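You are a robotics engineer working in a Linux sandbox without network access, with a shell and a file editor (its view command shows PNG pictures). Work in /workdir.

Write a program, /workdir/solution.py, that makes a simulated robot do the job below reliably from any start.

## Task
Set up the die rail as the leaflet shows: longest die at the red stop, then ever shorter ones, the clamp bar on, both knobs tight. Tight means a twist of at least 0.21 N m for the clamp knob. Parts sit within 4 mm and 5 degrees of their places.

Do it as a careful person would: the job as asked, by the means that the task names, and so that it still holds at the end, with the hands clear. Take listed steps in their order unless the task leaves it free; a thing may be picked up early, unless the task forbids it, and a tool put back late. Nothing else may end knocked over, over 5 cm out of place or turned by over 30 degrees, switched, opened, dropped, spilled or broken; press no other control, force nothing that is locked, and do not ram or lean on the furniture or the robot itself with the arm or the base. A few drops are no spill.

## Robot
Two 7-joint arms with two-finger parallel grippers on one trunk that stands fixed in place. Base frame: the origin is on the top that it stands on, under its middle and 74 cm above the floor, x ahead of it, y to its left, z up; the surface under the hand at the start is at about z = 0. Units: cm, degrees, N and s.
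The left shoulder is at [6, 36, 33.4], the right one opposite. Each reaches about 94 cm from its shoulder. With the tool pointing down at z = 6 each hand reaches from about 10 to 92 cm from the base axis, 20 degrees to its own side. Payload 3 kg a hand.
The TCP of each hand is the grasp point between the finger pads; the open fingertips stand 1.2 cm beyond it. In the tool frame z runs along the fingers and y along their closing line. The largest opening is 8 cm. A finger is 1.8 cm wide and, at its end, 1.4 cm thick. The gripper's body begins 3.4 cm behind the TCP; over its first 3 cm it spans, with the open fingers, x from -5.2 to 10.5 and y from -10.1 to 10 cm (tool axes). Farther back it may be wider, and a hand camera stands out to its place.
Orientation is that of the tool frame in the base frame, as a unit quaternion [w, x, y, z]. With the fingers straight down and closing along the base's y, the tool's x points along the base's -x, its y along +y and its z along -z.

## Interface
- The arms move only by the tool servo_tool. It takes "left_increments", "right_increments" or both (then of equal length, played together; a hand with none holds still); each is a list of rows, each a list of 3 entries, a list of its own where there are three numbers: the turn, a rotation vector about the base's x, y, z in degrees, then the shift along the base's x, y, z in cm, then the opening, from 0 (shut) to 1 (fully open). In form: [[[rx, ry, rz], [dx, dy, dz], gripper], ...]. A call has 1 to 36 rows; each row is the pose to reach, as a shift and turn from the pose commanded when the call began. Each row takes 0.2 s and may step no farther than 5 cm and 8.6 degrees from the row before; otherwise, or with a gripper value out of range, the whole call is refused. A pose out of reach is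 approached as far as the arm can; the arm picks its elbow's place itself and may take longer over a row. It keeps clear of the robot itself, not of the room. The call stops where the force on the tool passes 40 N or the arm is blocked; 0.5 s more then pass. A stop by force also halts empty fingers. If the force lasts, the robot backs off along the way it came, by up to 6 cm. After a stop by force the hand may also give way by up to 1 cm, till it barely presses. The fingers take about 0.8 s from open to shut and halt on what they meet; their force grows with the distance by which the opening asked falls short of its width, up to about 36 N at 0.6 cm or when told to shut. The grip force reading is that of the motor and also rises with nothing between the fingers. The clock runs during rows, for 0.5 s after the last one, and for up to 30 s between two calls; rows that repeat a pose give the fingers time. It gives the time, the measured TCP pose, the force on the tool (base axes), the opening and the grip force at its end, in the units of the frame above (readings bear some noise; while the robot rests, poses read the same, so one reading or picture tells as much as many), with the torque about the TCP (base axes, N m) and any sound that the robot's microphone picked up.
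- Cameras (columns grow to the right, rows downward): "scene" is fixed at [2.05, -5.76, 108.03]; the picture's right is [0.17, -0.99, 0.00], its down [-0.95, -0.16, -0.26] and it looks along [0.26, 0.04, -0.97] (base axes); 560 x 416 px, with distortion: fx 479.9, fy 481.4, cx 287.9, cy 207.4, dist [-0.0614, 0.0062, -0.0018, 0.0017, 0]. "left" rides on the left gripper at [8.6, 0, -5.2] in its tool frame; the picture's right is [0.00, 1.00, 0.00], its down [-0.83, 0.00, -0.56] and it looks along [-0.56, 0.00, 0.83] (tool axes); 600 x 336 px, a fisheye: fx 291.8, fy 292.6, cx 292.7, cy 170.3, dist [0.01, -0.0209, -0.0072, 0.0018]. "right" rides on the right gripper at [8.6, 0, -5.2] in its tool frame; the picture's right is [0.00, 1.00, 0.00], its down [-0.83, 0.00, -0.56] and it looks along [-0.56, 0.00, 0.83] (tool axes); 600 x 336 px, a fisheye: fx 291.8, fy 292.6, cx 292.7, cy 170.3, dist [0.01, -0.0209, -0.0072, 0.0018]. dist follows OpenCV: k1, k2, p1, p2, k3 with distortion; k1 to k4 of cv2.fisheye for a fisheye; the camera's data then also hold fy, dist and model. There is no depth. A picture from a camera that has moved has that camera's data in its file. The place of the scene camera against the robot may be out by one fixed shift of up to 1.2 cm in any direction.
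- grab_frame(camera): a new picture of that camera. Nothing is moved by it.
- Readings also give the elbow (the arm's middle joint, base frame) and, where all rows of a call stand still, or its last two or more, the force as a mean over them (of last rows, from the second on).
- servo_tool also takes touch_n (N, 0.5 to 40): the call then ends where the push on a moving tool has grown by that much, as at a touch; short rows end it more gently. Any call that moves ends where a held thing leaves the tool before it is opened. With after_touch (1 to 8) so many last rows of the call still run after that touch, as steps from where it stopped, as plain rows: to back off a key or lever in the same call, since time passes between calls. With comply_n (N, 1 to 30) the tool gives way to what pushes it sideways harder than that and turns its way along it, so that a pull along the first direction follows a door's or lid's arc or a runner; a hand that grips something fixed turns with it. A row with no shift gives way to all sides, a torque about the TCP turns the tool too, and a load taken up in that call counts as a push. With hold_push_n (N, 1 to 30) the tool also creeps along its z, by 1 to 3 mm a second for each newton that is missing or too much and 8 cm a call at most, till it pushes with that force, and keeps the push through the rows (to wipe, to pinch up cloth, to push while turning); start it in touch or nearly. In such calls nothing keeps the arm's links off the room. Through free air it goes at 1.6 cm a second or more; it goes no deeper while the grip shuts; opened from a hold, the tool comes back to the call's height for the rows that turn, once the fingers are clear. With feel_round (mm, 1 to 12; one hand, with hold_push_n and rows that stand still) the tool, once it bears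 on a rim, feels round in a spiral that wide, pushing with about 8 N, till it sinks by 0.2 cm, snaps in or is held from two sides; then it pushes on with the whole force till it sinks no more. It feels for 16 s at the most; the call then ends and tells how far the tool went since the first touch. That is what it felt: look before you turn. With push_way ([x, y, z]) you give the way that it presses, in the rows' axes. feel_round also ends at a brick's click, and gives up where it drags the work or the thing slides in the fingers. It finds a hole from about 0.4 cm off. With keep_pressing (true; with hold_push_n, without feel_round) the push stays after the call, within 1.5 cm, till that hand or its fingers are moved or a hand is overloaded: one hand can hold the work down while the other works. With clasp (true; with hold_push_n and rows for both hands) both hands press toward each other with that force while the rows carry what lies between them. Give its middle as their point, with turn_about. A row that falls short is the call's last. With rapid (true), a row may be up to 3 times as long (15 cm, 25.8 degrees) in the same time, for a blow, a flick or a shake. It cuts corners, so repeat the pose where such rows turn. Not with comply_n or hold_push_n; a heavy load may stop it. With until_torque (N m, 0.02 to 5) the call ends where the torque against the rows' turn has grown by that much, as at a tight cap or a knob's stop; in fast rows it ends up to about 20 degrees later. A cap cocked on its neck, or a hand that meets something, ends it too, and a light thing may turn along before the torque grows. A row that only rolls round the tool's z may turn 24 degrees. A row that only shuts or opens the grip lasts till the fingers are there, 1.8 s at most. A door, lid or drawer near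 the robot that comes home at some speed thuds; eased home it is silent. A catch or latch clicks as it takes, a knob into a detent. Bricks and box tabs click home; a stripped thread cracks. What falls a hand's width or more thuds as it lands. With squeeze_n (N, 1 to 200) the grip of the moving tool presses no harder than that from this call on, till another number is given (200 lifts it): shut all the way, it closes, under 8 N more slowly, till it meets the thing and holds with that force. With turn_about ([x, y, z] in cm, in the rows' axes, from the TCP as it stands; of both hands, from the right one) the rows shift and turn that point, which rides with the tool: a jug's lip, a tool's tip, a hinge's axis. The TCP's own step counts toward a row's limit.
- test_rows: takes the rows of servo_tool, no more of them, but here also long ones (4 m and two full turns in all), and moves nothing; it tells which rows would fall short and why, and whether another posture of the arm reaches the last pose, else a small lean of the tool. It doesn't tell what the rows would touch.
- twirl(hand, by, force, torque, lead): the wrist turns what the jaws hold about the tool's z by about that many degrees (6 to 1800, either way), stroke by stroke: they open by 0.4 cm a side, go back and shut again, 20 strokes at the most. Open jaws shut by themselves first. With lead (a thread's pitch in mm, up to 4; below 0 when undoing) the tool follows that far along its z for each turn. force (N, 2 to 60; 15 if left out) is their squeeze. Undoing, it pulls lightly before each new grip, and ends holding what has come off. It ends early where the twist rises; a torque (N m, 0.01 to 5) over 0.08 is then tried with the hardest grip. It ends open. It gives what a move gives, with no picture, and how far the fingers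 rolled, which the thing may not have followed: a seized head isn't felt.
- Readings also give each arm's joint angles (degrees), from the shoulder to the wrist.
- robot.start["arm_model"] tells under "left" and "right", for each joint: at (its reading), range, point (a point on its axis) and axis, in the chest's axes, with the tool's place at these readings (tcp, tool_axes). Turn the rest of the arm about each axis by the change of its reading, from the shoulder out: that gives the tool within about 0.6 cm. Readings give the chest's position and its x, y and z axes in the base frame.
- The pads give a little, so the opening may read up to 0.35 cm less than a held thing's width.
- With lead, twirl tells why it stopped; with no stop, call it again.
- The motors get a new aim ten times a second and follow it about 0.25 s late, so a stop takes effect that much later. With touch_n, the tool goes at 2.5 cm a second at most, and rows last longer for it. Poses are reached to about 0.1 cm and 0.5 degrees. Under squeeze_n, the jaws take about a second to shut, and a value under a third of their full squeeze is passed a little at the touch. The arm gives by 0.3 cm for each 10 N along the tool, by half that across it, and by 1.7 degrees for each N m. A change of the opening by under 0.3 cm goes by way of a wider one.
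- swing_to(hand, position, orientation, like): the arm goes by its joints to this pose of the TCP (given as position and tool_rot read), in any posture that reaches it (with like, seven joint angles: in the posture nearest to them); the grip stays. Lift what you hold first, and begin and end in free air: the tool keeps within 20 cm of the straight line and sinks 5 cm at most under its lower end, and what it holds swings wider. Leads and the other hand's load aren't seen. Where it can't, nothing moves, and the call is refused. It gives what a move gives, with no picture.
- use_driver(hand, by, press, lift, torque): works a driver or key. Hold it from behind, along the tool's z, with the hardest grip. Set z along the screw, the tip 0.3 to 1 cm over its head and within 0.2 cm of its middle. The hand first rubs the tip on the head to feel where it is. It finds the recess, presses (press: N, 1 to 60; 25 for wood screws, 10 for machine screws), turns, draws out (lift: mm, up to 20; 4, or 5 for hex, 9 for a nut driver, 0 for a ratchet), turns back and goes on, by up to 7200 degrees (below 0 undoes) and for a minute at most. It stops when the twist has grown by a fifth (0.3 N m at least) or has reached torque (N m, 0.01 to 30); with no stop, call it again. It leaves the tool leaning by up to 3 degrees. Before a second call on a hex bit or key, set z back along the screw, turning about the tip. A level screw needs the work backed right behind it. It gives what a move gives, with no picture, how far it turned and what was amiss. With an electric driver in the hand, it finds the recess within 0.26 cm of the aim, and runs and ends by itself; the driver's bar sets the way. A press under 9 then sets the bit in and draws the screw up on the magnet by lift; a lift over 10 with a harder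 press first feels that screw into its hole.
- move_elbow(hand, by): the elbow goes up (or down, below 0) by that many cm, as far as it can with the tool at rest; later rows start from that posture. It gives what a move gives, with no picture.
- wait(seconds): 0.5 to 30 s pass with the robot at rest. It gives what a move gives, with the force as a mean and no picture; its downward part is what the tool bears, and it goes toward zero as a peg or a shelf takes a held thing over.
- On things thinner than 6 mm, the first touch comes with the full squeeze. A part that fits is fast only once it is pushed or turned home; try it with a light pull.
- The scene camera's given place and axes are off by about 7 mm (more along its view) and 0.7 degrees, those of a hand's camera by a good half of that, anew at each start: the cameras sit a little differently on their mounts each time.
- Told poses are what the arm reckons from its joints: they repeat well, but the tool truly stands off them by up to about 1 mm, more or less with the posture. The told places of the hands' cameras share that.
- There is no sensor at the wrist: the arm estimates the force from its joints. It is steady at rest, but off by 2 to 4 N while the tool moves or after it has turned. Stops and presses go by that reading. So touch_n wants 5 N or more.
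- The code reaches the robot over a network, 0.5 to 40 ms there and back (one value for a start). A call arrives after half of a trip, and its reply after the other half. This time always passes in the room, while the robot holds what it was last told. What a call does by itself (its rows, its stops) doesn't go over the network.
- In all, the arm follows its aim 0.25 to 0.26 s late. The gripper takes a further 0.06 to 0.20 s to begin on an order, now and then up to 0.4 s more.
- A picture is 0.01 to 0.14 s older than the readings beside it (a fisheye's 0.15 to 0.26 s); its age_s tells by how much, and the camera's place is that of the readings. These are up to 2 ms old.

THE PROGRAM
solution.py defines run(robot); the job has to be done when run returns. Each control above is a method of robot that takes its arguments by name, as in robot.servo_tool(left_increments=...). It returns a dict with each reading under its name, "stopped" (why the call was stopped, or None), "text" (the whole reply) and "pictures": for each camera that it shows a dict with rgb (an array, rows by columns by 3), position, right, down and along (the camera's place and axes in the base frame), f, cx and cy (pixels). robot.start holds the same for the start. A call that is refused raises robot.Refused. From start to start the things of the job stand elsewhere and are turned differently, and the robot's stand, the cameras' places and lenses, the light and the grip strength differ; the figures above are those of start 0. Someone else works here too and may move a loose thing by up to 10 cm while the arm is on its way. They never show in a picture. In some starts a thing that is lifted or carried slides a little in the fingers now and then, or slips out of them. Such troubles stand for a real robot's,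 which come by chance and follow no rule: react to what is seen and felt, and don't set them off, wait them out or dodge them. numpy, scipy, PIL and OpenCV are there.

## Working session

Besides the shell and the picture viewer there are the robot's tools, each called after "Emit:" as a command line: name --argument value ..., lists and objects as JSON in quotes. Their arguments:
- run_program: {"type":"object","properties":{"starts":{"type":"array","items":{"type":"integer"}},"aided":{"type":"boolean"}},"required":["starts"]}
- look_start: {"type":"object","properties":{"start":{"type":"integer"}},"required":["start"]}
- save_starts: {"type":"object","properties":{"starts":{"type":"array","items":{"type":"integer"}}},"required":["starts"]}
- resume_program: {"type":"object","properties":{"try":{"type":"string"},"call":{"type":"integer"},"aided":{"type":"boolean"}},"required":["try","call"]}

Start 0 reads:
time_s: 0.0
left_position: [47.29, 20.58, 34.79]
left_tool_rot: [0.0, -0.001, 1.0, 0.0]
left_force: [0.0, 0.0, 0.0]
left_moment: [0.0, 0.0, 0.0]
left_gripper_width: 8.01
left_finger_force: 0.1
left_joint angles: [8.3, -19.5, 11.3, 136.7, 4.2, 62.5, 17.1]
left_elbow: [2.79, 34.79, 65.91]
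right_position: [61.65, -29.43, 34.69]
right_tool_rot: [-0.001, -0.001, 1.0, 0.0]
right_force: [0.0, 0.0, 0.0]
right_moment: [0.0, 0.0, 0.0]
right_gripper_width: 8.01
right_finger_force: 0.0
right_joint angles: [4.7, 1.6, 2.0, 114.3, 0.0, 64.2, 6.7]
right_elbow: [15.1, -34.99, 64.8]
chest position: [0.0, -0.01, 33.4]
chest axes: [[1.0, 0.0004, 0.0], [-0.0004, 1.0, 0.0], [0.0, 0.0, 1.0]]
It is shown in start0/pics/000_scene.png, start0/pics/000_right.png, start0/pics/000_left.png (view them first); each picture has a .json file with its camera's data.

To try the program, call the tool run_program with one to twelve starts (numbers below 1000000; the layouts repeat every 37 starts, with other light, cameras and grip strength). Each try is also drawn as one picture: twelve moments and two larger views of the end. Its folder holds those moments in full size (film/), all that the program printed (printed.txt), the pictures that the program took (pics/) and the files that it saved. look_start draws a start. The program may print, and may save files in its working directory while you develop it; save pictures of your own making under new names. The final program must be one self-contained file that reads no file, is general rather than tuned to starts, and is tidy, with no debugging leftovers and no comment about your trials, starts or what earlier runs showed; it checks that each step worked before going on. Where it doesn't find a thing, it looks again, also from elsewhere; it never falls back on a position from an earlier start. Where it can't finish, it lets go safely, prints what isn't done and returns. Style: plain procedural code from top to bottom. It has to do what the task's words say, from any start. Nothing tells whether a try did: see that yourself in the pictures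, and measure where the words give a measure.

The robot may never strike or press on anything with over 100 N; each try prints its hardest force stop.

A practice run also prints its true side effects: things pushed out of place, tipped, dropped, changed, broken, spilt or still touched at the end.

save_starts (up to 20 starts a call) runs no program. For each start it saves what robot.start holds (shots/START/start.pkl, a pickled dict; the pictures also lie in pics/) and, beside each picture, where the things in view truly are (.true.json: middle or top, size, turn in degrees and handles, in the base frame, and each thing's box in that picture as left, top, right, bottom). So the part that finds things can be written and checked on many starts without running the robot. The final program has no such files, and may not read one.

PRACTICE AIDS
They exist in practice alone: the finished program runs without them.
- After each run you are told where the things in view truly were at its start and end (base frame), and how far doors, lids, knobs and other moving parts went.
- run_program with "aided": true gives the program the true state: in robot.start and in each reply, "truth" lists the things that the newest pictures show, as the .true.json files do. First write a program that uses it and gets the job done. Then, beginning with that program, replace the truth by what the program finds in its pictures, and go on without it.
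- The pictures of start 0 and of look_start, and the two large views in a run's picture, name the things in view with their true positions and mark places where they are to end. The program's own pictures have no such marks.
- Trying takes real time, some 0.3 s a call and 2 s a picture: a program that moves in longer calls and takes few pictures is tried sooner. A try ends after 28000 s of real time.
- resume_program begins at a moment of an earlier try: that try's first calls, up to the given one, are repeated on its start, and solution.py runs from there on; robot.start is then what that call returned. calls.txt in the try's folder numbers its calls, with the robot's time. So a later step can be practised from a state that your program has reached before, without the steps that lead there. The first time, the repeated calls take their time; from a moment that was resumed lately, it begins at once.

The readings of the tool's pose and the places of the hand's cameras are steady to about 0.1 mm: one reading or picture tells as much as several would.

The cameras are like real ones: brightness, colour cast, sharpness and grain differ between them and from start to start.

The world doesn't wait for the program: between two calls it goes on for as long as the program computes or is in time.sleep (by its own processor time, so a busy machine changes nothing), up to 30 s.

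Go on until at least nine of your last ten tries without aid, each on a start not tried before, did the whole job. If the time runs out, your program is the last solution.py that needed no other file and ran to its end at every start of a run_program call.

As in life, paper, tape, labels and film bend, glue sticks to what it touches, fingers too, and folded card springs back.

```bash
cd /workdir; ls -laR . | head -50; for f in start0/pics/*.json; do echo $f; cat $f; echo; done; nproc; python3 -c "import cv2, scipy, numpy; print(cv2.__version__, scipy.__version__, numpy.__version__)"
```

```text
.:
total 16
drwxr-xr-x  4 agent agent 4096 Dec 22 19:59 .
drwxr-xr-x 22 root  root  4096 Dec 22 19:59 ..
drwxr-xr-x  2 agent agent 4096 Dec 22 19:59 pics
drwxr-xr-x  3 agent agent 4096 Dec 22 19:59 start0

./pics:
total 8
drwxr-xr-x 2 agent agent 4096 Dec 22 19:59 .
drwxr-xr-x 4 agent agent 4096 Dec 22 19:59 ..

./start0:
total 12
drwxr-xr-x 3 agent agent 4096 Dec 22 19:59 .
drwxr-xr-x 4 agent agent 4096 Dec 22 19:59 ..
drwxr-xr-x 2 agent agent 4096 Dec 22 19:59 pics

./start0/pics:
total 908
drwxr-xr-x 2 agent agent   4096 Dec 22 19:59 .
drwxr-xr-x 3 agent agent   4096 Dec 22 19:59 ..
-rw-r--r-- 1 agent agent    267 Jan  1  1970 000_left.json
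-rw-r--r-- 1 agent agent 297629 Jan  1  1970 000_left.png
-rw-r--r-- 1 agent agent    265 Jan  1  1970 000_right.json
-rw-r--r-- 1 agent agent 270963 Jan  1  1970 000_right.png
-rw-r--r-- 1 agent agent    273 Jan  1  1970 000_scene.json
-rw-r--r-- 1 agent agent 335516 Jan  1  1970 000_scene.png
start0/pics/000_left.json
{"position": [38.59, 20.53, 40.11], "right": [-0.0018, 1.0, 0.0003], "down": [0.8263, 0.0013, 0.5633], "along": [0.5633, 0.0012, -0.8263], "f": 291.8, "cx": 292.7, "cy": 170.3, "fy": 292.6, "dist": [0.01, -0.0209, -0.0072, 0.0018], "model": "fisheye", "age_s": 0.233}
start0/pics/000_right.json
{"position": [53.07, -29.41, 39.92], "right": [-0.0021, 1.0, 0.0], "down": [0.8275, 0.0018, 0.5614], "along": [0.5614, 0.0012, -0.8275], "f": 291.8, "cx": 292.7, "cy": 170.3, "fy": 292.6, "dist": [0.01, -0.0209, -0.0072, 0.0018], "model": "fisheye", "age_s": 0.212}
start0/pics/000_scene.json
{"position": [2.05, -5.76, 108.03], "right": [0.1678, -0.9858, 0.0], "down": [-0.952, -0.1621, -0.2598], "along": [0.2562, 0.0436, -0.9657], "f": 479.9, "cx": 287.9, "cy": 207.4, "fy": 481.4, "dist": [-0.0614, 0.0062, -0.0018, 0.0017, 0], "model": "radial", "age_s": 0.032}
2
4.12.0 1.16.1 2.3.5
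```

View /workdir/start0/pics/000_scene.png

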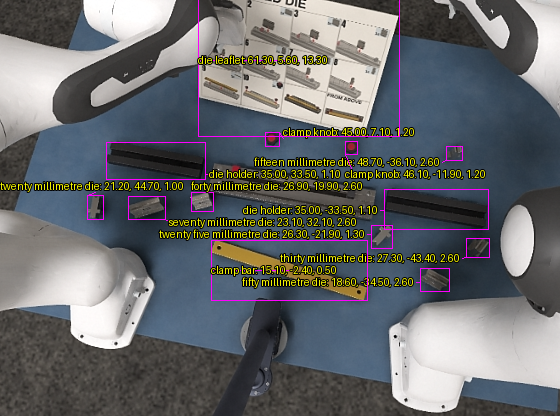

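View /workdir/start0/pics/000_right.png

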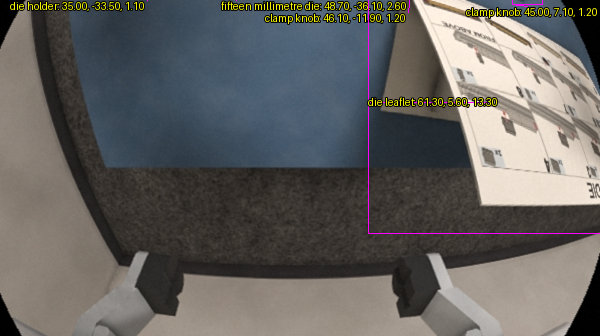

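View /workdir/start0/pics/000_left.png

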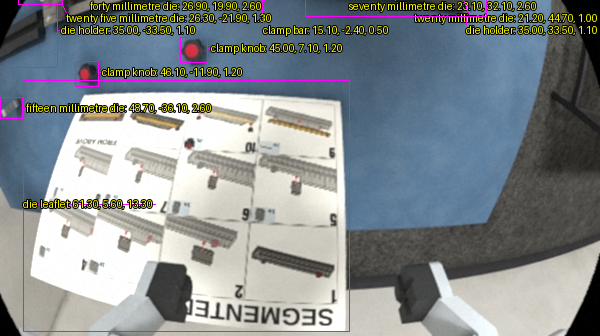

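Emit:
save_starts --starts '[0,1,2,3,4,5,6,7,8,9,10,11,12,13,14,15,16,17,18,19]'

```text
shots/0: start.pkl, pics/000_scene.true.json, pics/000_right.true.json, pics/000_left.true.json
shots/1: start.pkl, pics/000_scene.true.json, pics/000_right.true.json, pics/000_left.true.json
shots/2: start.pkl, pics/000_scene.true.json, pics/000_right.true.json, pics/000_left.true.json
shots/3: start.pkl, pics/000_scene.true.json, pics/000_right.true.json, pics/000_left.true.json
shots/4: start.pkl, pics/000_scene.true.json, pics/000_right.true.json, pics/000_left.true.json
shots/5: start.pkl, pics/000_scene.true.json, pics/000_right.true.json, pics/000_left.true.json
shots/6: start.pkl, pics/000_scene.true.json, pics/000_right.true.json, pics/000_left.true.json
shots/7: start.pkl, pics/000_scene.true.json, pics/000_right.true.json, pics/000_left.true.json
shots/8: start.pkl, pics/000_scene.true.json, pics/000_right.true.json, pics/000_left.true.json
shots/9: start.pkl, pics/000_scene.true.json, pics/000_right.true.json, pics/000_left.true.json
shots/10: start.pkl, pics/000_scene.true.json, pics/000_right.true.json, pics/000_left.true.json
shots/11: start.pkl, pics/000_scene.true.json, pics/000_right.true.json, pics/000_left.true.json
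shots/12: start.pkl, pics/000_scene.true.json, pics/000_right.true.json, pics/000_left.true.json
shots/13: start.pkl, pics/000_scene.true.json, pics/000_right.true.json, pics/000_left.true.json
shots/14: start.pkl, pics/000_scene.true.json, pics/000_right.true.json, pics/000_left.true.json
shots/15: start.pkl, pics/000_scene.true.json, pics/000_right.true.json, pics/000_left.true.json
shots/16: start.pkl, pics/000_scene.true.json, pics/000_right.true.json, pics/000_left.true.json
shots/17: start.pkl, pics/000_scene.true.json, pics/000_right.true.json, pics/000_left.true.json
shots/18: start.pkl, pics/000_scene.true.json, pics/000_right.true.json, pics/000_left.true.json
shots/19: start.pkl, pics/000_scene.true.json, pics/000_right.true.json, pics/000_left.true.json
```

Emit:
look_start --start 1

```text
time_s: 0.0
left_position: [59.17, 20.19, 31.36]
left_tool_rot: [0.0, 0.0, 1.0, 0.0]
left_force: [0.0, 0.0, 0.0]
left_moment: [0.0, 0.0, 0.0]
left_gripper_width: 8.0
left_finger_force: 0.0
left_joint angles: [12.4, 2.2, 4.2, 118.6, -0.2, 59.2, 16.6]
left_elbow: [15.11, 33.41, 64.69]
right_position: [49.5, -18.18, 36.0]
right_tool_rot: [0.0, 0.0, 1.0, 0.0]
right_force: [0.0, 0.0, 0.0]
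right_moment: [0.0, 0.0, 0.0]
right_gripper_width: 8.0
right_finger_force: 0.1
right_joint angles: [14.2, -14.6, 7.5, 130.4, 2.1, 64.1, 20.6]
right_elbow: [5.71, -35.01, 66.0]
chest position: [0.01, 0.01, 33.4]
chest axes: [[1.0, 0.0, 0.0], [0.0, 1.0, 0.0], [0.0, 0.0, 1.0]]
pictures: runs/002_start1/pics/000_scene.png, runs/002_start1/pics/000_right.png, runs/002_start1/pics/000_left.png
```

```bash
cd /workdir; cat shots/0/pics/000_scene.true.json; echo; ls shots/0 shots/0/pics; python3 -c "
import pickle
s=pickle.load(open('shots/0/start.pkl','rb'))
for k,v in s.items():
    if k=='pictures':
        for c,p in v.items(): print(c,{a:(b.shape if hasattr(b,'shape') and b.ndim>1 else b) for a,b in p.items()})
    else: print(k,v)
"
```

```text
{"time_s": 0.0, "things": [{"name": "seventy millimetre die", "centre": [23.1, 32.1, 2.6], "size": [7.0, 3.0, 5.2], "yaw": 118.0, "tilt": 0, "foot_top_z": [0.0, 5.2], "box": [128, 196, 165, 219]}, {"name": "fifty millimetre die", "centre": [18.6, -34.5, 2.6], "size": [5.0, 3.0, 5.2], "yaw": -110.0, "tilt": 0, "foot_top_z": [0.0, 5.2], "box": [420, 268, 449, 291]}, {"name": "forty millimetre die", "centre": [26.9, 19.9, 2.6], "size": [4.0, 3.0, 5.2], "yaw": 116.0, "tilt": 0, "foot_top_z": [0.0, 5.2], "box": [191, 192, 213, 211]}, {"name": "thirty millimetre die", "centre": [27.3, -43.4, 2.6], "size": [3.0, 3.0, 5.2], "yaw": -31.0, "tilt": 0, "foot_top_z": [0.0, 5.2], "box": [466, 238, 489, 257]}, {"name": "twenty five millimetre die", "centre": [26.3, -21.9, 1.3], "size": [2.5, 3.0, 5.2], "yaw": 157.0, "tilt": 90, "foot_top_z": [0.0, 2.5], "box": [371, 225, 392, 248]}, {"name": "twenty millimetre die", "centre": [21.2, 44.7, 1.0], "size": [2.0, 3.0, 5.2], "yaw": 1.0, "tilt": 90, "foot_top_z": [0.0, 2.0], "box": [87, 195, 103, 219]},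 {"name": "fifteen millimetre die", "centre": [48.7, -36.1, 2.6], "size": [1.5, 3.0, 5.2], "yaw": -167.0, "tilt": 0, "foot_top_z": [0.0, 5.2], "box": [446, 146, 462, 160]}, {"name": "clamp bar", "centre": [15.1, -2.4, 0.5], "size": [36.0, 3.0, 1.0], "yaw": 83.0, "tilt": 0, "foot_top_z": [0.0, 1.0], "box": [211, 240, 367, 300]}, {"name": "clamp knob", "centre": [45.0, 7.1, 1.2], "size": [3.2, 3.2, 2.4], "yaw": -91.0, "tilt": 0, "foot_top_z": [0.0, 2.4], "box": [265, 132, 279, 146]}, {"name": "clamp knob", "centre": [46.1, -11.9, 1.2], "size": [3.2, 3.2, 2.4], "yaw": 72.0, "tilt": 0, "foot_top_z": [0.0, 2.4], "box": [345, 141, 357, 154]}, {"name": "die leaflet", "centre": [61.3, 5.6, 13.3], "size": [42.0, 19.3, 26.5], "yaw": -94.0, "tilt": 0, "foot_top_z": [0.0, 26.5], "box": [198, -13, 399, 136]}, {"name": "die holder", "centre": [35.0, 33.5, 1.1], "size": [23.0, 5.0, 2.2], "yaw": -90.0, "tilt": 0, "foot_top_z": [0.0, 2.2], "box": [106, 142, 205, 179]}, {"name": "die holder", "centre": [35.0, -33.5, 1.1], "size": [23.0, 5.0, 2.2], "yaw": -90.0, "tilt": 0, "foot_top_z": [0.0, 2.2], "box": [384, 189, 488, 229]}]}
shots/0:
pics
start.pkl

shots/0/pics:
000_left.json
000_left.png
000_left.true.json
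000_right.json
000_right.png
000_right.true.json
000_scene.json
000_scene.png
000_scene.true.json
stopped None
text time_s: 0.0
left_position: [47.29, 20.58, 34.79]
left_tool_rot: [0.0, -0.001, 1.0, 0.0]
left_force: [0.0, 0.0, 0.0]
left_moment: [0.0, 0.0, 0.0]
left_gripper_width: 8.01
left_finger_force: 0.1
left_joint angles: [8.3, -19.5, 11.3, 136.7, 4.2, 62.5, 17.1]
left_elbow: [2.79, 34.79, 65.91]
right_position: [61.65, -29.43, 34.69]
right_tool_rot: [-0.001, -0.001, 1.0, 0.0]
right_force: [0.0, 0.0, 0.0]
right_moment: [0.0, 0.0, 0.0]
right_gripper_width: 8.01
right_finger_force: 0.0
right_joint angles: [4.7, 1.6, 2.0, 114.3, 0.0, 64.2, 6.7]
right_elbow: [15.1, -34.99, 64.8]
chest position: [0.0, -0.01, 33.4]
chest axes: [[1.0, 0.0004, 0.0], [-0.0004, 1.0, 0.0], [0.0, 0.0, 1.0]]
time_s 0.0
left_position [47.29, 20.58, 34.79]
left_tool_rot [0.0, -0.001, 1.0, 0.0]
left_force [0.0, 0.0, 0.0]
left_moment [0.0, 0.0, 0.0]
left_gripper_width 8.01
left_finger_force 0.1
left_joint angles [8.3, -19.5, 11.3, 136.7, 4.2, 62.5, 17.1]
left_elbow [2.79, 34.79, 65.91]
right_position [61.65, -29.43, 34.69]
right_tool_rot [-0.001, -0.001, 1.0, 0.0]
right_force [0.0, 0.0, 0.0]
right_moment [0.0, 0.0, 0.0]
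right_gripper_width 8.01
right_finger_force 0.0
right_joint angles [4.7, 1.6, 2.0, 114.3, 0.0, 64.2, 6.7]
right_elbow [15.1, -34.99, 64.8]
chest position [0.0, -0.01, 33.4]
chest axes [[1.0, 0.0004, 0.0], [-0.0004, 1.0, 0.0], [0.0, 0.0, 1.0]]
scene {'position': array([  2.05,  -5.76, 108.03]), 'right': array([ 0.1678, -0.9858,  0.    ]), 'down': array([-0.952 , -0.1621, -0.2598]), 'along': array([ 0.2562,  0.0436, -0.9657]), 'f': 479.9, 'cx': 287.9, 'cy': 207.4, 'fy': 481.4, 'dist': array([-0.0614,  0.0062, -0.0018,  0.0017,  0.    ]), 'model': 'radial', 'age_s': 0.032, 'rgb': (416, 560, 3)}
right {'position': array([ 53.07, -29.41,  39.92]), 'right': array([-0.0021,  1.    ,  0.    ]), 'down': array([0.8275, 0.0018, 0.5614]), 'along': array([ 0.5614,  0.0012, -0.8275]), 'f': 291.8, 'cx': 292.7, 'cy': 170.3, 'fy': 292.6, 'dist': array([ 0.01  , -0.0209, -0.0072,  0.0018]), 'model': 'fisheye', 'age_s': 0.212, 'rgb': (336, 600, 3)}
left {'position': array([38.59, 20.53, 40.11]), 'right': array([-1.8e-03,  1.0e+00,  3.0e-04]), 'down': array([0.8263, 0.0013, 0.5633]), 'along': array([ 0.5633,  0.0012, -0.8263]), 'f': 291.8, 'cx': 292.7, 'cy': 170.3, 'fy': 292.6, 'dist': array([ 0.01  , -0.0209, -0.0072,  0.0018]), 'model': 'fisheye', 'age_s': 0.233, 'rgb': (336, 600, 3)}
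arm_model {'left': {'at': [8.35, -19.54, 11.32, 136.72, 4.22, 62.53, 17.12], 'range': [[-164.0, 164.0], [-99.0, 99.0], [-164.0, 164.0], [6.0, 174.0], [-164.0, 164.0], [-33.0, 179.0], [-209.0, 119.0]], 'point': [[6.0, 36.0, 0.0], [6.0, 36.0, 0.0], [-4.46, 37.53, 29.78], [2.85, 34.83, 32.49], [38.87, 23.13, 22.08], [38.87, 23.13, 22.08], [47.28, 20.54, 11.38]], 'axis': [[0.0, 0.0, -1.0], [0.1452, 0.9894, 0.0], [0.331, -0.0486, -0.9424], [0.3254, 0.9433, 0.0657], [-0.8482, 0.2605, 0.4612], [0.2937, 0.9559, 0.0003], [-0.0002, -0.0003, 1.0]], 'slides': [False, False, False, False, False, False, False], 'tcp': [47.28, 20.55, 1.38], 'tool_axes': [[-1.0, -0.0007, -0.0002], [-0.0007, 1.0, 0.0003], [0.0002, 0.0003, -1.0]]}, 'right': {'at': [4.74, 1.58, 1.98, 114.33, -0.04, 64.21, 6.69], 'range': [[-164.0, 164.0], [-99.0, 99.0], [-164.0, 164.0], [6.0, 174.0], [-164.0, 164.0], [-33.0, 179.0], [-209.0, 119.0]], 'point': [[6.0, -36.0, 0.0], [6.0, -36.0, 0.0], [6.87, -35.93, 31.59], [15.06, -34.96, 31.36], [52.94, -30.49, 22.01], [52.94, -30.49, 22.01], [61.66, -29.46, 11.29]], 'axis': [[0.0, 0.0, 1.0], [-0.0826, 0.9966, 0.0], [0.0275, 0.0023, 0.9996], [-0.117, 0.9931, 0.001], [0.8933, 0.1056, -0.4369], [-0.1173, 0.9931, 0.0003], [-0.002, 0.0001, -1.0]], 'slides': [False, False, False, False, False, False, False], 'tcp': [61.64, -29.46, 1.29], 'tool_axes': [[-1.0, -0.0007, 0.002], [-0.0007, 1.0, 0.0001], [-0.002, 0.0001, -1.0]]}}
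```

View /workdir/runs/002_start1/pics/000_scene.png

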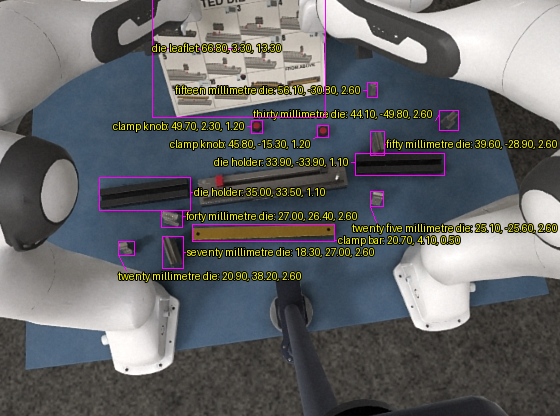

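```bash
cd /workdir; mkdir -p dev; python3 -c "
import cv2, numpy as np
for s in (0,1):
    im=cv2.imread(f'shots/{s}/pics/000_scene.png'); cv2.imwrite(f'dev/s{s}.png',cv2.resize(im,None,fx=3,fy=3,interpolation=cv2.INTER_CUBIC))
ims=[cv2.imread(f'shots/{s}/pics/000_scene.png') for s in range(2,14)]
cv2.imwrite('dev/grid.png',np.vstack([np.hstack(ims[i*3:i*3+3]) for i in range(4)]))
"
```

```text
(no output)
```

View /workdir/dev/s0.png

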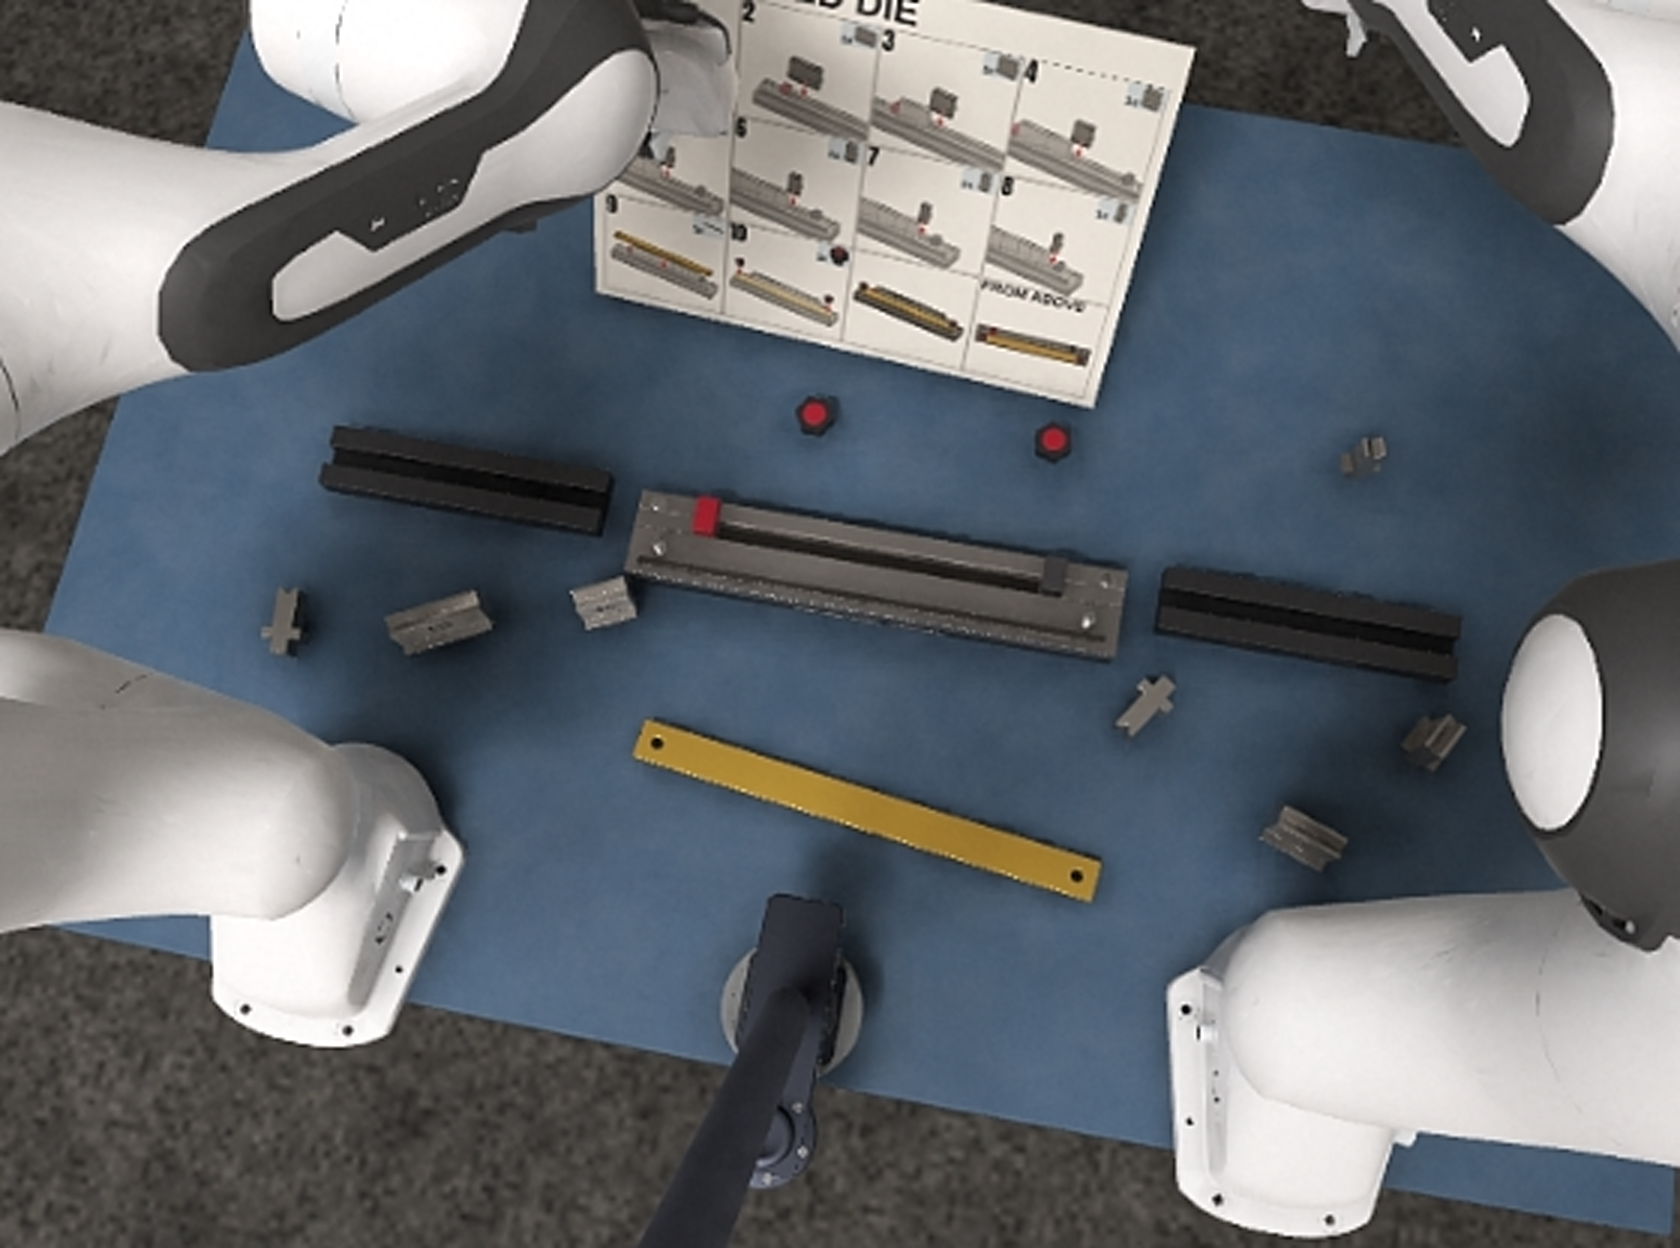

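View /workdir/dev/grid.png

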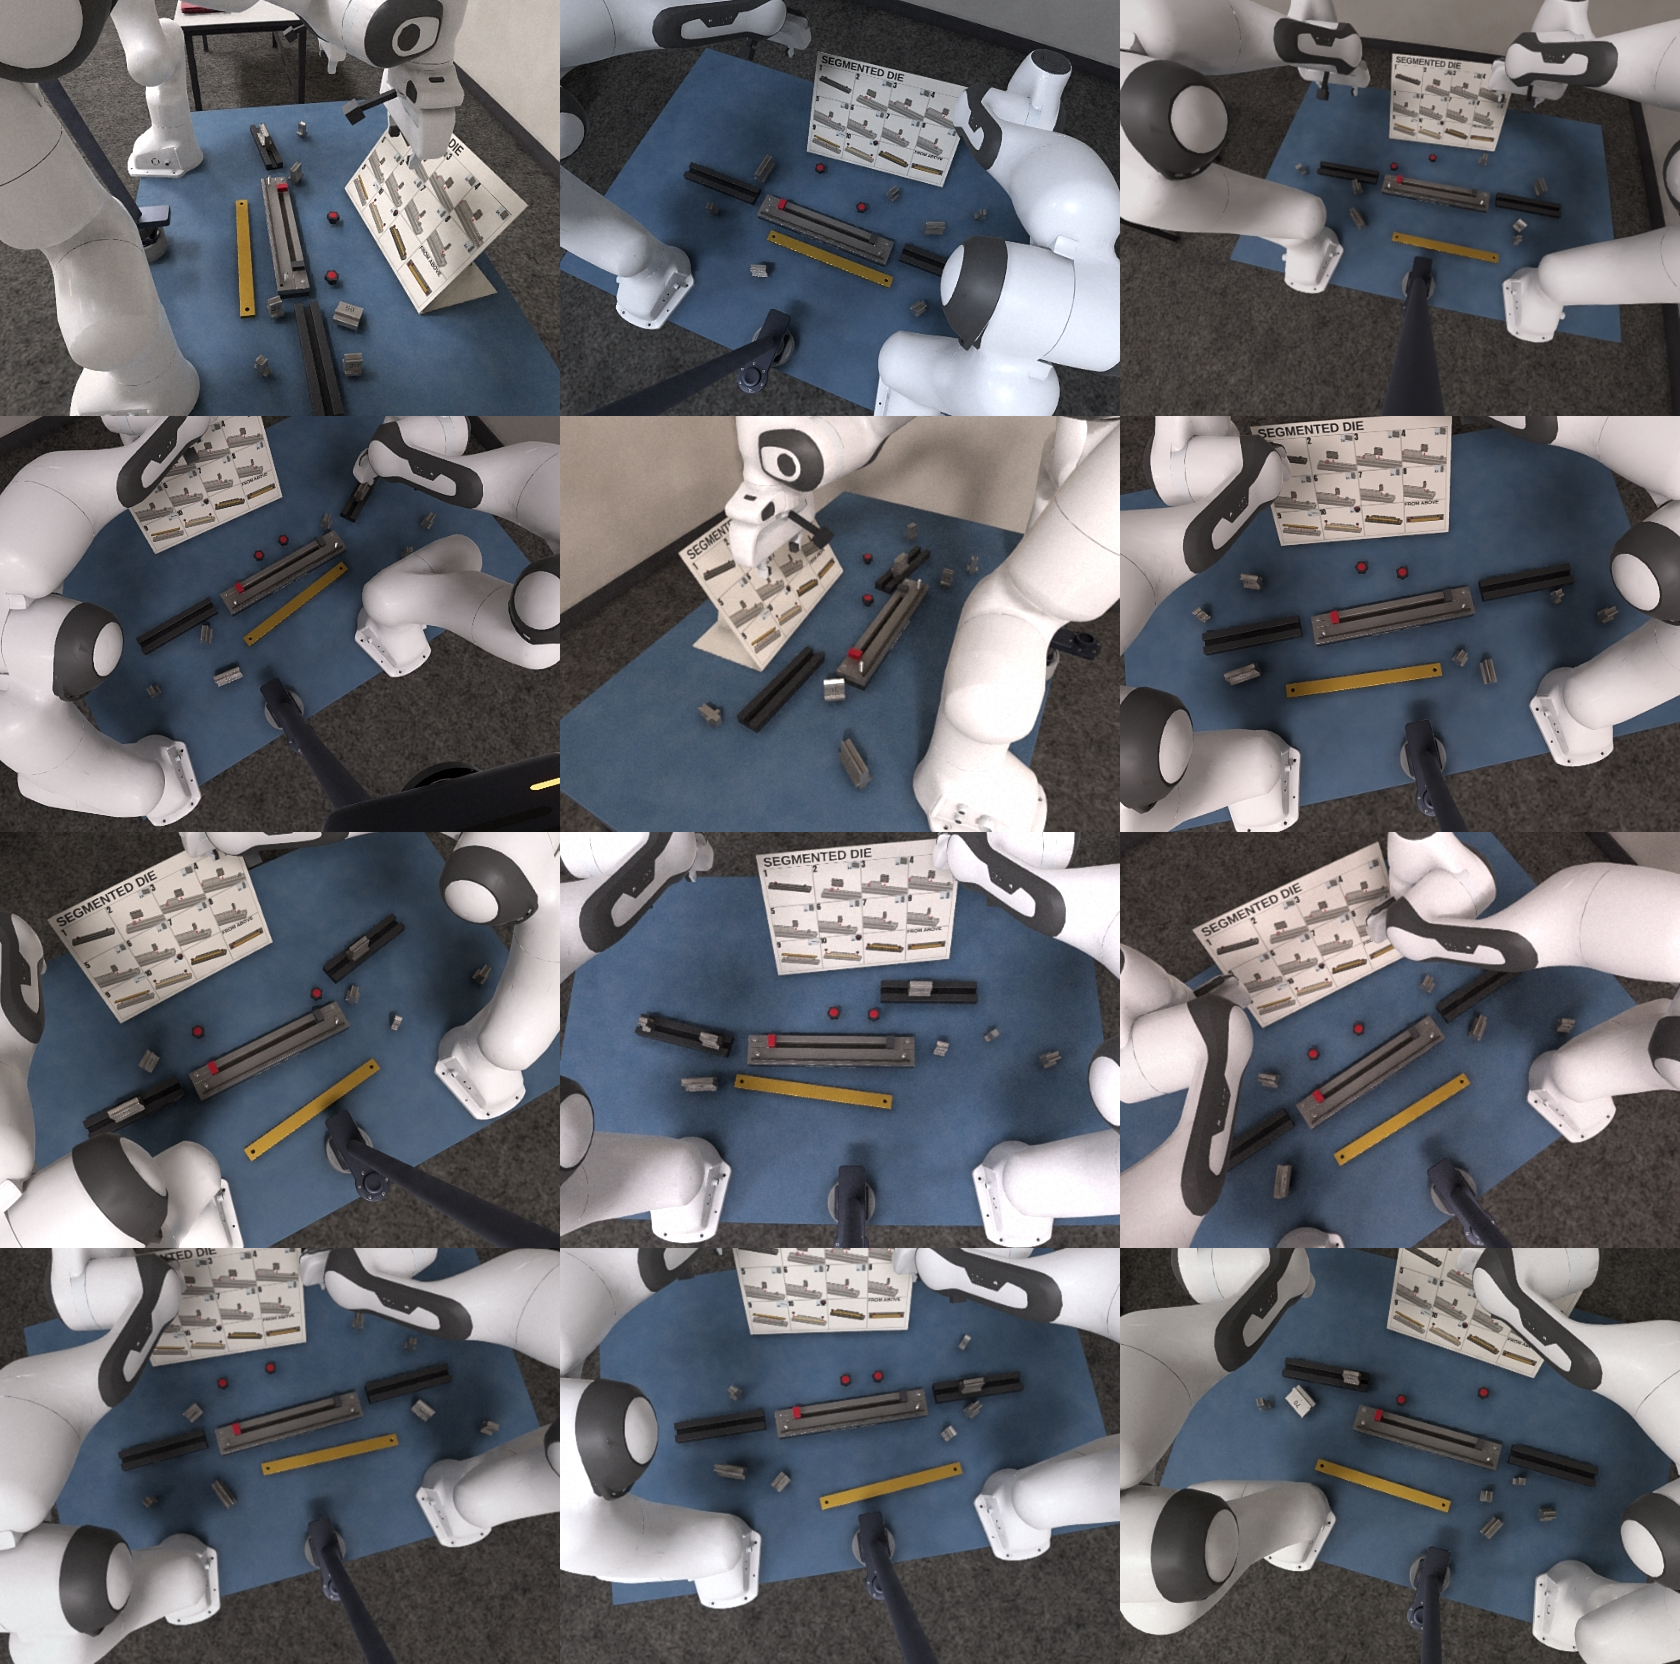

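Emit:
save_starts --starts '[20,21,22,23,24,25,26,27,28,29,30,31,32,33,34,35,36]'

```text
shots/20: start.pkl, pics/000_scene.true.json, pics/000_right.true.json, pics/000_left.true.json
shots/21: start.pkl, pics/000_scene.true.json, pics/000_right.true.json, pics/000_left.true.json
shots/22: start.pkl, pics/000_scene.true.json, pics/000_right.true.json, pics/000_left.true.json
shots/23: start.pkl, pics/000_scene.true.json, pics/000_right.true.json, pics/000_left.true.json
shots/24: start.pkl, pics/000_scene.true.json, pics/000_right.true.json, pics/000_left.true.json
shots/25: start.pkl, pics/000_scene.true.json, pics/000_right.true.json, pics/000_left.true.json
shots/26: start.pkl, pics/000_scene.true.json, pics/000_right.true.json, pics/000_left.true.json
shots/27: start.pkl, pics/000_scene.true.json, pics/000_right.true.json, pics/000_left.true.json
shots/28: start.pkl, pics/000_scene.true.json, pics/000_right.true.json, pics/000_left.true.json
shots/29: start.pkl, pics/000_scene.true.json, pics/000_right.true.json, pics/000_left.true.json
shots/30: start.pkl, pics/000_scene.true.json, pics/000_right.true.json, pics/000_left.true.json
shots/31: start.pkl, pics/000_scene.true.json, pics/000_right.true.json, pics/000_left.true.json
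shots/32: start.pkl, pics/000_scene.true.json, pics/000_right.true.json, pics/000_left.true.json
shots/33: start.pkl, pics/000_scene.true.json, pics/000_right.true.json, pics/000_left.true.json
shots/34: start.pkl, pics/000_scene.true.json, pics/000_right.true.json, pics/000_left.true.json
shots/35: start.pkl, pics/000_scene.true.json, pics/000_right.true.json, pics/000_left.true.json
shots/36: start.pkl, pics/000_scene.true.json, pics/000_right.true.json, pics/000_left.true.json
```

```bash
cd /workdir; cat > dev/tab.py <<'E'
import json,sys
short={'seventy':'70','fifty':'50','forty':'40','thirty':'30','twenty five':'25','twenty':'20','fifteen':'15'}
def things(s):
    out={}
    for c in ('scene','left','right'):
        for t in json.load(open(f'/workdir/shots/{s}/pics/000_{c}.true.json'))['things']:
            out[(t['name'],tuple(t['centre']))]=t
    return list(out.values())
if __name__=='__main__':
  for s in range(37):
    L=[]
    for t in things(s):
        n=t['name'].replace(' millimetre die','')
        n=short.get(n,n.split()[-1][:4])
        c=t['centre']
        L.append(f"{n}({c[0]:.0f},{c[1]:.0f},{c[2]:.1f}|{t['yaw']:.0f}"+(f"/t{t['tilt']}" if t['tilt'] else '')+")")
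    print(s,' '.join(L))
E
python3 dev/tab.py
```

```text
0 70(23,32,2.6|118) 50(19,-34,2.6|-110) 40(27,20,2.6|116) 30(27,-43,2.6|-31) 25(26,-22,1.3|157/t90) 20(21,45,1.0|1/t90) 15(49,-36,2.6|-167) bar(15,-2,0.5|83) knob(45,7,1.2|-91) knob(46,-12,1.2|72) leaf(61,6,13.3|-94) hold(35,34,1.1|-90) hold(35,-34,1.1|-90)
1 70(18,27,2.6|-165) 50(40,-29,2.6|-180) 40(27,26,2.6|-114) 30(44,-50,2.6|-55) 25(25,-26,2.6|-109) 20(21,38,2.6|98) 15(56,-31,2.6|97) bar(21,4,0.5|84) knob(50,2,1.2|128) knob(46,-15,1.2|122) leaf(67,3,13.3|-87) hold(35,34,1.1|-90) hold(34,-34,1.1|-96)
2 70(32,39,3.6|-82) 50(43,-26,1.3|-30/t102) 40(39,20,2.6|56) 30(41,-37,2.6|-4) 25(28,-23,2.6|-166) 20(45,43,2.6|-55) 15(25,-35,2.6|44) bar(23,-5,0.5|-91) knob(46,3,1.2|-138) knob(42,-16,1.2|-124) leaf(64,-5,13.3|-82) hold(32,38,1.1|-82) hold(35,-34,1.1|-90)
3 70(43,23,2.6|-4) 50(44,-28,2.6|111) 40(16,11,2.6|108) 30(22,-31,2.6|-34) 25(50,-14,2.6|151) 20(26,32,2.6|14) 15(53,-39,2.6|20) bar(26,-4,0.5|-90) knob(50,9,1.2|-167) knob(43,-7,1.2|97) leaf(66,-5,13.3|-85) hold(35,-34,1.1|-90) hold(35,34,1.1|-90)
4 70(18,24,2.6|44) 50(42,-37,2.6|-161) 40(29,28,2.6|-151) 30(26,-30,2.6|-124) 25(50,-16,2.6|-10) 20(32,51,2.6|142) 15(21,-30,2.6|94) bar(14,-6,0.5|-91) knob(41,17,1.2|-94) knob(47,3,1.2|-131) hold(35,34,1.1|-90) leaf(65,2,13.3|-87) hold(35,-34,1.1|-90)
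5 70(15,8,2.6|-98) 50(43,-53,3.6|-61) 40(28,8,2.6|145) 30(24,-65,2.6|-67) 25(40,-39,2.6|-51) 20(22,27,2.6|4) 15(19,-53,2.6|148) bar(24,-18,0.5|-82) knob(41,-16,1.2|66) knob(42,-25,1.2|11) hold(44,-55,1.1|-61) leaf(66,-12,13.3|-95)
6 70(23,42,2.6|145) 50(40,-18,3.6|-97) 40(34,29,2.6|-145) 30(44,-38,2.6|-109) 25(26,-19,2.6|1) 20(53,45,1.0|101/t90) 15(22,-29,2.6|104) knob(42,-2,1.2|-108) knob(50,-20,1.2|-117) hold(44,32,1.1|-94) leaf(62,9,13.3|-86) hold(39,-21,1.1|-97)
7 70(26,36,2.6|-82) 50(15,-19,2.6|-1) 40(48,32,2.6|71) 30(23,-50,2.6|103) 25(20,-13,2.6|133) 20(42,44,2.6|-58) 15(30,-39,2.6|-75) bar(20,10,0.5|87) knob(46,5,1.2|19) knob(43,-4,1.2|-4) leaf(64,2,13.3|-96) hold(35,34,1.1|-90)
8 70(30,40,3.6|-90) 50(40,-25,3.6|-78) 40(38,31,2.6|127) 30(21,-48,2.6|-65) 25(31,-18,2.6|138) 15(20,-24,2.6|44) bar(12,2,0.5|98) knob(40,18,1.2|-146) knob(35,-11,1.2|-156) leaf(61,13,13.3|-87) hold(30,38,1.1|-90) hold(41,-28,1.1|-78)
9 70(25,34,2.6|-87) 50(48,-16,3.6|-90) 40(35,32,3.6|-103) 30(31,-45,2.6|112) 25(34,-20,2.6|77) 20(38,48,3.6|-103) 15(37,-32,2.6|-153) bar(24,9,0.5|-97) knob(42,5,1.2|-84) knob(42,-5,1.2|-180) leaf(64,-2,13.3|-83) hold(48,-18,1.1|-90) hold(36,40,1.1|-103)
10 70(23,31,2.6|-39) 50(27,-27,2.6|-57) 40(45,21,2.6|-134) 30(16,-45,2.6|-134) 25(43,-23,2.6|119) 20(42,38,2.6|129) 15(42,-42,2.6|-164) bar(20,0,0.5|87) knob(44,9,1.2|-121) knob(43,-3,1.2|20) leaf(65,-6,13.3|-96) hold(35,-34,1.1|-90) hold(35,34,1.1|-90)
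11 70(20,21,2.6|-158) 50(27,-34,2.6|-146) 40(42,23,2.6|118) 30(18,-50,2.6|55) 25(54,-25,2.6|154) 20(23,39,2.6|32) 15(45,-37,2.6|-25) bar(22,-8,0.5|-93) knob(48,14,1.2|54) knob(49,1,1.2|160) leaf(65,9,13.3|-96) hold(35,-34,1.1|-90) hold(35,34,1.1|-90)
12 70(23,32,2.6|73) 50(35,-31,3.6|-90) 40(18,20,2.6|131) 30(29,-30,2.6|-60) 25(24,-23,2.6|-155) 20(43,28,2.6|48) 15(47,-32,2.6|46) bar(14,-7,0.5|-85) knob(42,0,1.2|-120) knob(42,-8,1.2|-107) leaf(66,1,13.3|-97) hold(35,-34,1.1|-90) hold(35,34,1.1|-90)
13 70(33,44,1.3|58/t102) 50(15,-12,2.6|-28) 40(42,33,3.6|-85) 30(22,-24,2.6|109) 25(22,-9,2.6|-173) 20(29,54,2.6|-147) 15(28,-16,2.6|9) bar(18,18,0.5|88) knob(41,19,1.2|153) knob(48,-1,1.2|-50) leaf(68,7,13.3|-93) hold(42,40,1.1|-85)
14 70(44,42,2.6|-141) 50(56,-17,2.6|-148) 40(26,32,2.6|167) 30(25,-34,2.6|-80) 25(17,-18,2.6|86) 20(35,64,1.0|-114/t90) 15(23,-26,2.6|-115) bar(22,7,0.5|-78) knob(41,12,1.2|-106) knob(48,1,1.2|-17) leaf(66,10,13.3|-86) hold(35,48,1.1|-94) hold(35,-24,1.1|-90)
15 70(15,22,2.6|112) 50(24,-33,1.3|-102/t102) 40(25,9,2.6|-12) 30(37,-57,2.6|50) 25(25,-26,2.6|-109) 20(29,47,1.0|14/t90) 15(26,-38,2.6|0) bar(15,-7,0.5|-105) knob(43,10,1.2|-166) knob(43,-14,1.2|140) leaf(61,1,13.3|-102) hold(35,-38,1.1|-90) hold(34,30,1.1|-88)
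16 70(22,20,2.6|157) 50(35,-31,3.6|-90) 40(25,28,2.6|151) 30(43,-46,2.6|80) 25(22,-30,2.6|-159) 20(29,44,2.6|-136) 15(28,-27,2.6|-129) bar(15,-4,0.5|77) knob(44,10,1.2|133) knob(45,3,1.2|-95) hold(35,34,1.1|-90) leaf(62,-7,13.3|-86) hold(35,-34,1.1|-90)
17 70(40,35,1.3|-71/t102) 50(34,-34,2.6|-144) 40(46,18,2.6|80) 30(41,-46,3.6|-94) 20(38,50,2.6|-128) 15(42,-41,3.6|-94) knob(46,2,1.2|-102) knob(41,-5,1.2|94) leaf(60,9,13.3|-94) hold(42,-37,1.1|-94) hold(32,33,1.1|-83)
18 70(18,24,2.6|12) 50(43,-16,2.6|71) 40(26,33,2.6|157) 30(47,-41,2.6|-80) 25(27,-14,2.6|80) 20(27,55,2.6|76) 15(25,-29,2.6|-57) bar(25,8,0.5|-90) knob(41,7,1.2|133) knob(46,-4,1.2|-75) leaf(64,5,13.3|-88) hold(35,34,1.1|-90) hold(35,-34,1.1|-90)
19 70(19,11,2.6|-94) 50(48,-51,2.6|-31) 40(28,10,2.6|-23) 30(52,-63,2.6|6) 25(49,-38,2.6|-88) 20(41,27,2.6|-139) 15(20,-44,2.6|-46) bar(20,-18,0.5|99) knob(44,-5,1.2|-26) knob(41,-14,1.2|149) hold(35,-54,1.1|-90) leaf(65,-23,13.3|-94) hold(35,14,1.1|-90)
20 70(22,28,2.6|-98) 50(40,-28,3.6|-116) 40(43,21,2.6|0) 30(22,-36,1.3|-78/t102) 25(14,-22,2.6|28) 20(44,44,2.6|-97) 15(22,-25,2.6|165) bar(21,2,0.5|103) knob(46,15,1.2|52) knob(44,-6,1.2|-113) leaf(68,4,13.3|-93) hold(39,-30,1.1|-116) hold(35,34,1.1|-90)
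21 70(27,40,2.6|-67) 50(35,-28,2.6|-151) 40(24,28,2.6|31) 30(28,-36,2.6|50) 25(28,-22,2.6|-61) 20(27,49,2.6|59) 15(45,-39,3.6|-90) bar(19,2,0.5|-88) knob(42,14,1.2|-60) knob(48,-4,1.2|-131) leaf(64,-2,13.3|-94) hold(35,34,1.1|-90) hold(45,-36,1.1|-90)
22 70(44,36,3.6|-80) 50(33,-30,2.6|164) 40(37,11,2.6|-103) 30(22,-27,1.3|144/t102) 25(23,-20,2.6|-25) 20(43,52,1.3|-57/t102) 15(42,-27,3.6|-96) bar(17,-4,0.5|-96) knob(45,12,1.2|-162) knob(39,1,1.2|-57) leaf(60,10,13.3|-89) hold(44,35,1.1|-80) hold(42,-24,1.1|-96)
23 70(17,17,2.6|-104) 50(52,-29,2.6|104) 40(51,30,1.3|170/t102) 30(47,-37,2.6|-126) 25(25,-23,2.6|-40) 20(19,38,2.6|154) 15(28,-35,2.6|-12) bar(26,1,0.5|-89) knob(48,-2,1.2|116) knob(48,-10,1.2|-173) leaf(66,-1,13.3|-95) hold(42,32,1.1|-68) hold(35,-34,1.1|-90)
24 70(24,33,2.6|10) 50(48,-36,3.6|-128) 40(43,21,2.6|79) 30(22,-46,2.6|-171) 25(27,-32,2.6|5) 20(46,35,2.6|-7) 15(29,-37,2.6|50) bar(18,2,0.5|-113) knob(46,4,1.2|35) knob(42,-7,1.2|91) hold(46,-38,1.1|-128) leaf(64,1,13.3|-86) hold(35,28,1.1|-90)
25 70(36,34,3.6|-85) 50(35,-36,3.6|-90) 40(36,26,3.6|-85) 30(38,-56,2.6|123) 25(22,-36,2.6|42) 20(24,31,2.6|88) 15(42,-41,2.6|77) bar(21,-11,0.5|-93) knob(42,-11,1.2|-64) knob(45,-23,1.2|164) leaf(61,2,13.3|-84) hold(35,-38,1.1|-90) hold(36,33,1.1|-85)
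26 70(14,12,2.6|-1) 50(17,-47,2.6|171) 40(24,-1,2.6|176) 30(30,-69,2.6|84) 25(25,-49,2.6|-24) 20(25,24,2.6|-138) 15(43,-63,2.6|-46) bar(21,-26,0.5|-97) knob(42,-17,1.2|-97) knob(40,-23,1.2|-118) leaf(66,-16,13.3|-91)
27 70(18,26,2.6|118) 50(44,-33,3.6|-87) 40(26,12,2.6|-75) 30(35,-30,2.6|101) 25(24,-24,2.6|156) 20(23,36,2.6|121) 15(32,-38,2.6|175) bar(22,0,0.5|-82) knob(42,9,1.2|-23) knob(37,-23,1.2|77) leaf(61,10,13.3|-90) hold(44,-36,1.1|-87)
28 70(21,25,2.6|-75) 50(35,-31,3.6|-92) 40(41,18,2.6|-84) 30(39,-48,2.6|19) 25(51,-26,2.6|175) 20(42,32,2.6|168) 15(24,-34,2.6|112) bar(18,-5,0.5|104) knob(44,6,1.2|-81) knob(46,-22,1.2|-114) leaf(62,9,13.3|-86) hold(34,-33,1.1|-92) hold(35,34,1.1|-90)
29 70(41,6,3.6|-78) 50(22,-50,2.6|-96) 40(23,3,2.6|36) 30(17,-68,2.6|157) 25(35,-43,3.6|-89) 20(21,11,2.6|64) 15(22,-62,2.6|-68) bar(16,-13,0.5|91) knob(39,-23,1.2|82) knob(44,-39,1.2|46) leaf(60,-27,13.3|-88) hold(35,-52,1.1|-89) hold(41,5,1.1|-78)
30 70(44,45,2.6|112) 50(41,-9,2.6|122) 40(48,37,2.6|145) 30(43,-34,2.6|-163) 25(25,-10,2.6|-105) 20(19,52,2.6|-89) 15(22,-29,2.6|150) bar(14,8,0.5|92) knob(48,14,1.2|-39) knob(46,-2,1.2|59) leaf(64,6,13.3|-84) hold(35,44,1.1|-90) hold(35,-24,1.1|-90)
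31 70(22,31,2.6|-98) 50(21,-26,2.6|13) 40(41,29,2.6|-8) 30(27,-42,2.6|-109) 25(25,-7,2.6|24) 20(19,43,2.6|109) 15(29,-26,2.6|-15) bar(12,2,0.5|-99) knob(46,13,1.2|53) knob(42,2,1.2|62) leaf(65,-6,13.3|-86) hold(35,34,1.1|-90)
32 70(40,38,3.6|-72) 50(22,-26,2.6|160) 40(20,24,1.3|30/t102) 30(40,-52,1.3|174/t102) 25(39,-16,2.6|142) 20(19,30,1.0|42/t90) 15(27,-36,2.6|-134) bar(22,1,0.5|-91) knob(48,19,1.2|103) knob(44,6,1.2|-104) leaf(65,-2,13.3|-85) hold(40,37,1.1|-72) hold(40,-36,1.1|-64)
33 70(25,38,3.6|-108) 50(17,-23,1.3|160/t102) 40(49,12,2.6|33) 30(33,-50,2.6|-121) 25(26,-24,1.3|-85/t102) 20(41,44,2.6|86) 15(37,-36,3.6|-77) bar(13,2,0.5|78) knob(49,-1,1.2|-11) knob(45,-14,1.2|60) leaf(65,-8,13.3|-89) hold(36,-33,1.1|-77) hold(24,37,1.1|-108)
34 70(20,24,2.6|-140) 50(35,-31,3.6|-90) 40(30,21,2.6|-154) 30(39,-49,2.6|-160) 25(24,-21,2.6|91) 20(30,51,1.0|-26/t90) 15(26,-30,2.6|84) bar(14,-7,0.5|82) knob(41,2,1.2|40) knob(43,-6,1.2|-11) leaf(59,-4,13.3|-88) hold(35,34,1.1|-90) hold(35,-34,1.1|-90)
35 70(21,59,2.6|-87) 50(26,-8,2.6|51) 40(41,44,2.6|-141) 30(26,-26,2.6|80) 25(28,-0,2.6|-126) 20(29,67,2.6|-82) 15(18,-3,2.6|-79) bar(25,23,0.5|85) knob(44,33,1.2|96) knob(40,12,1.2|57) leaf(65,30,13.3|-87) hold(35,54,1.1|-90) hold(35,-14,1.1|-90)
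36 70(43,31,3.6|-62) 50(17,-40,2.6|87) 40(20,16,2.6|85) 30(54,-42,2.6|88) 25(44,-23,2.6|98) 20(30,35,2.6|-61) 15(52,-34,2.6|113) bar(20,-8,0.5|89) knob(42,8,1.2|-124) knob(45,-6,1.2|10) hold(43,30,1.1|-62) leaf(62,-9,13.3|-86) hold(35,-38,1.1|-90)
```

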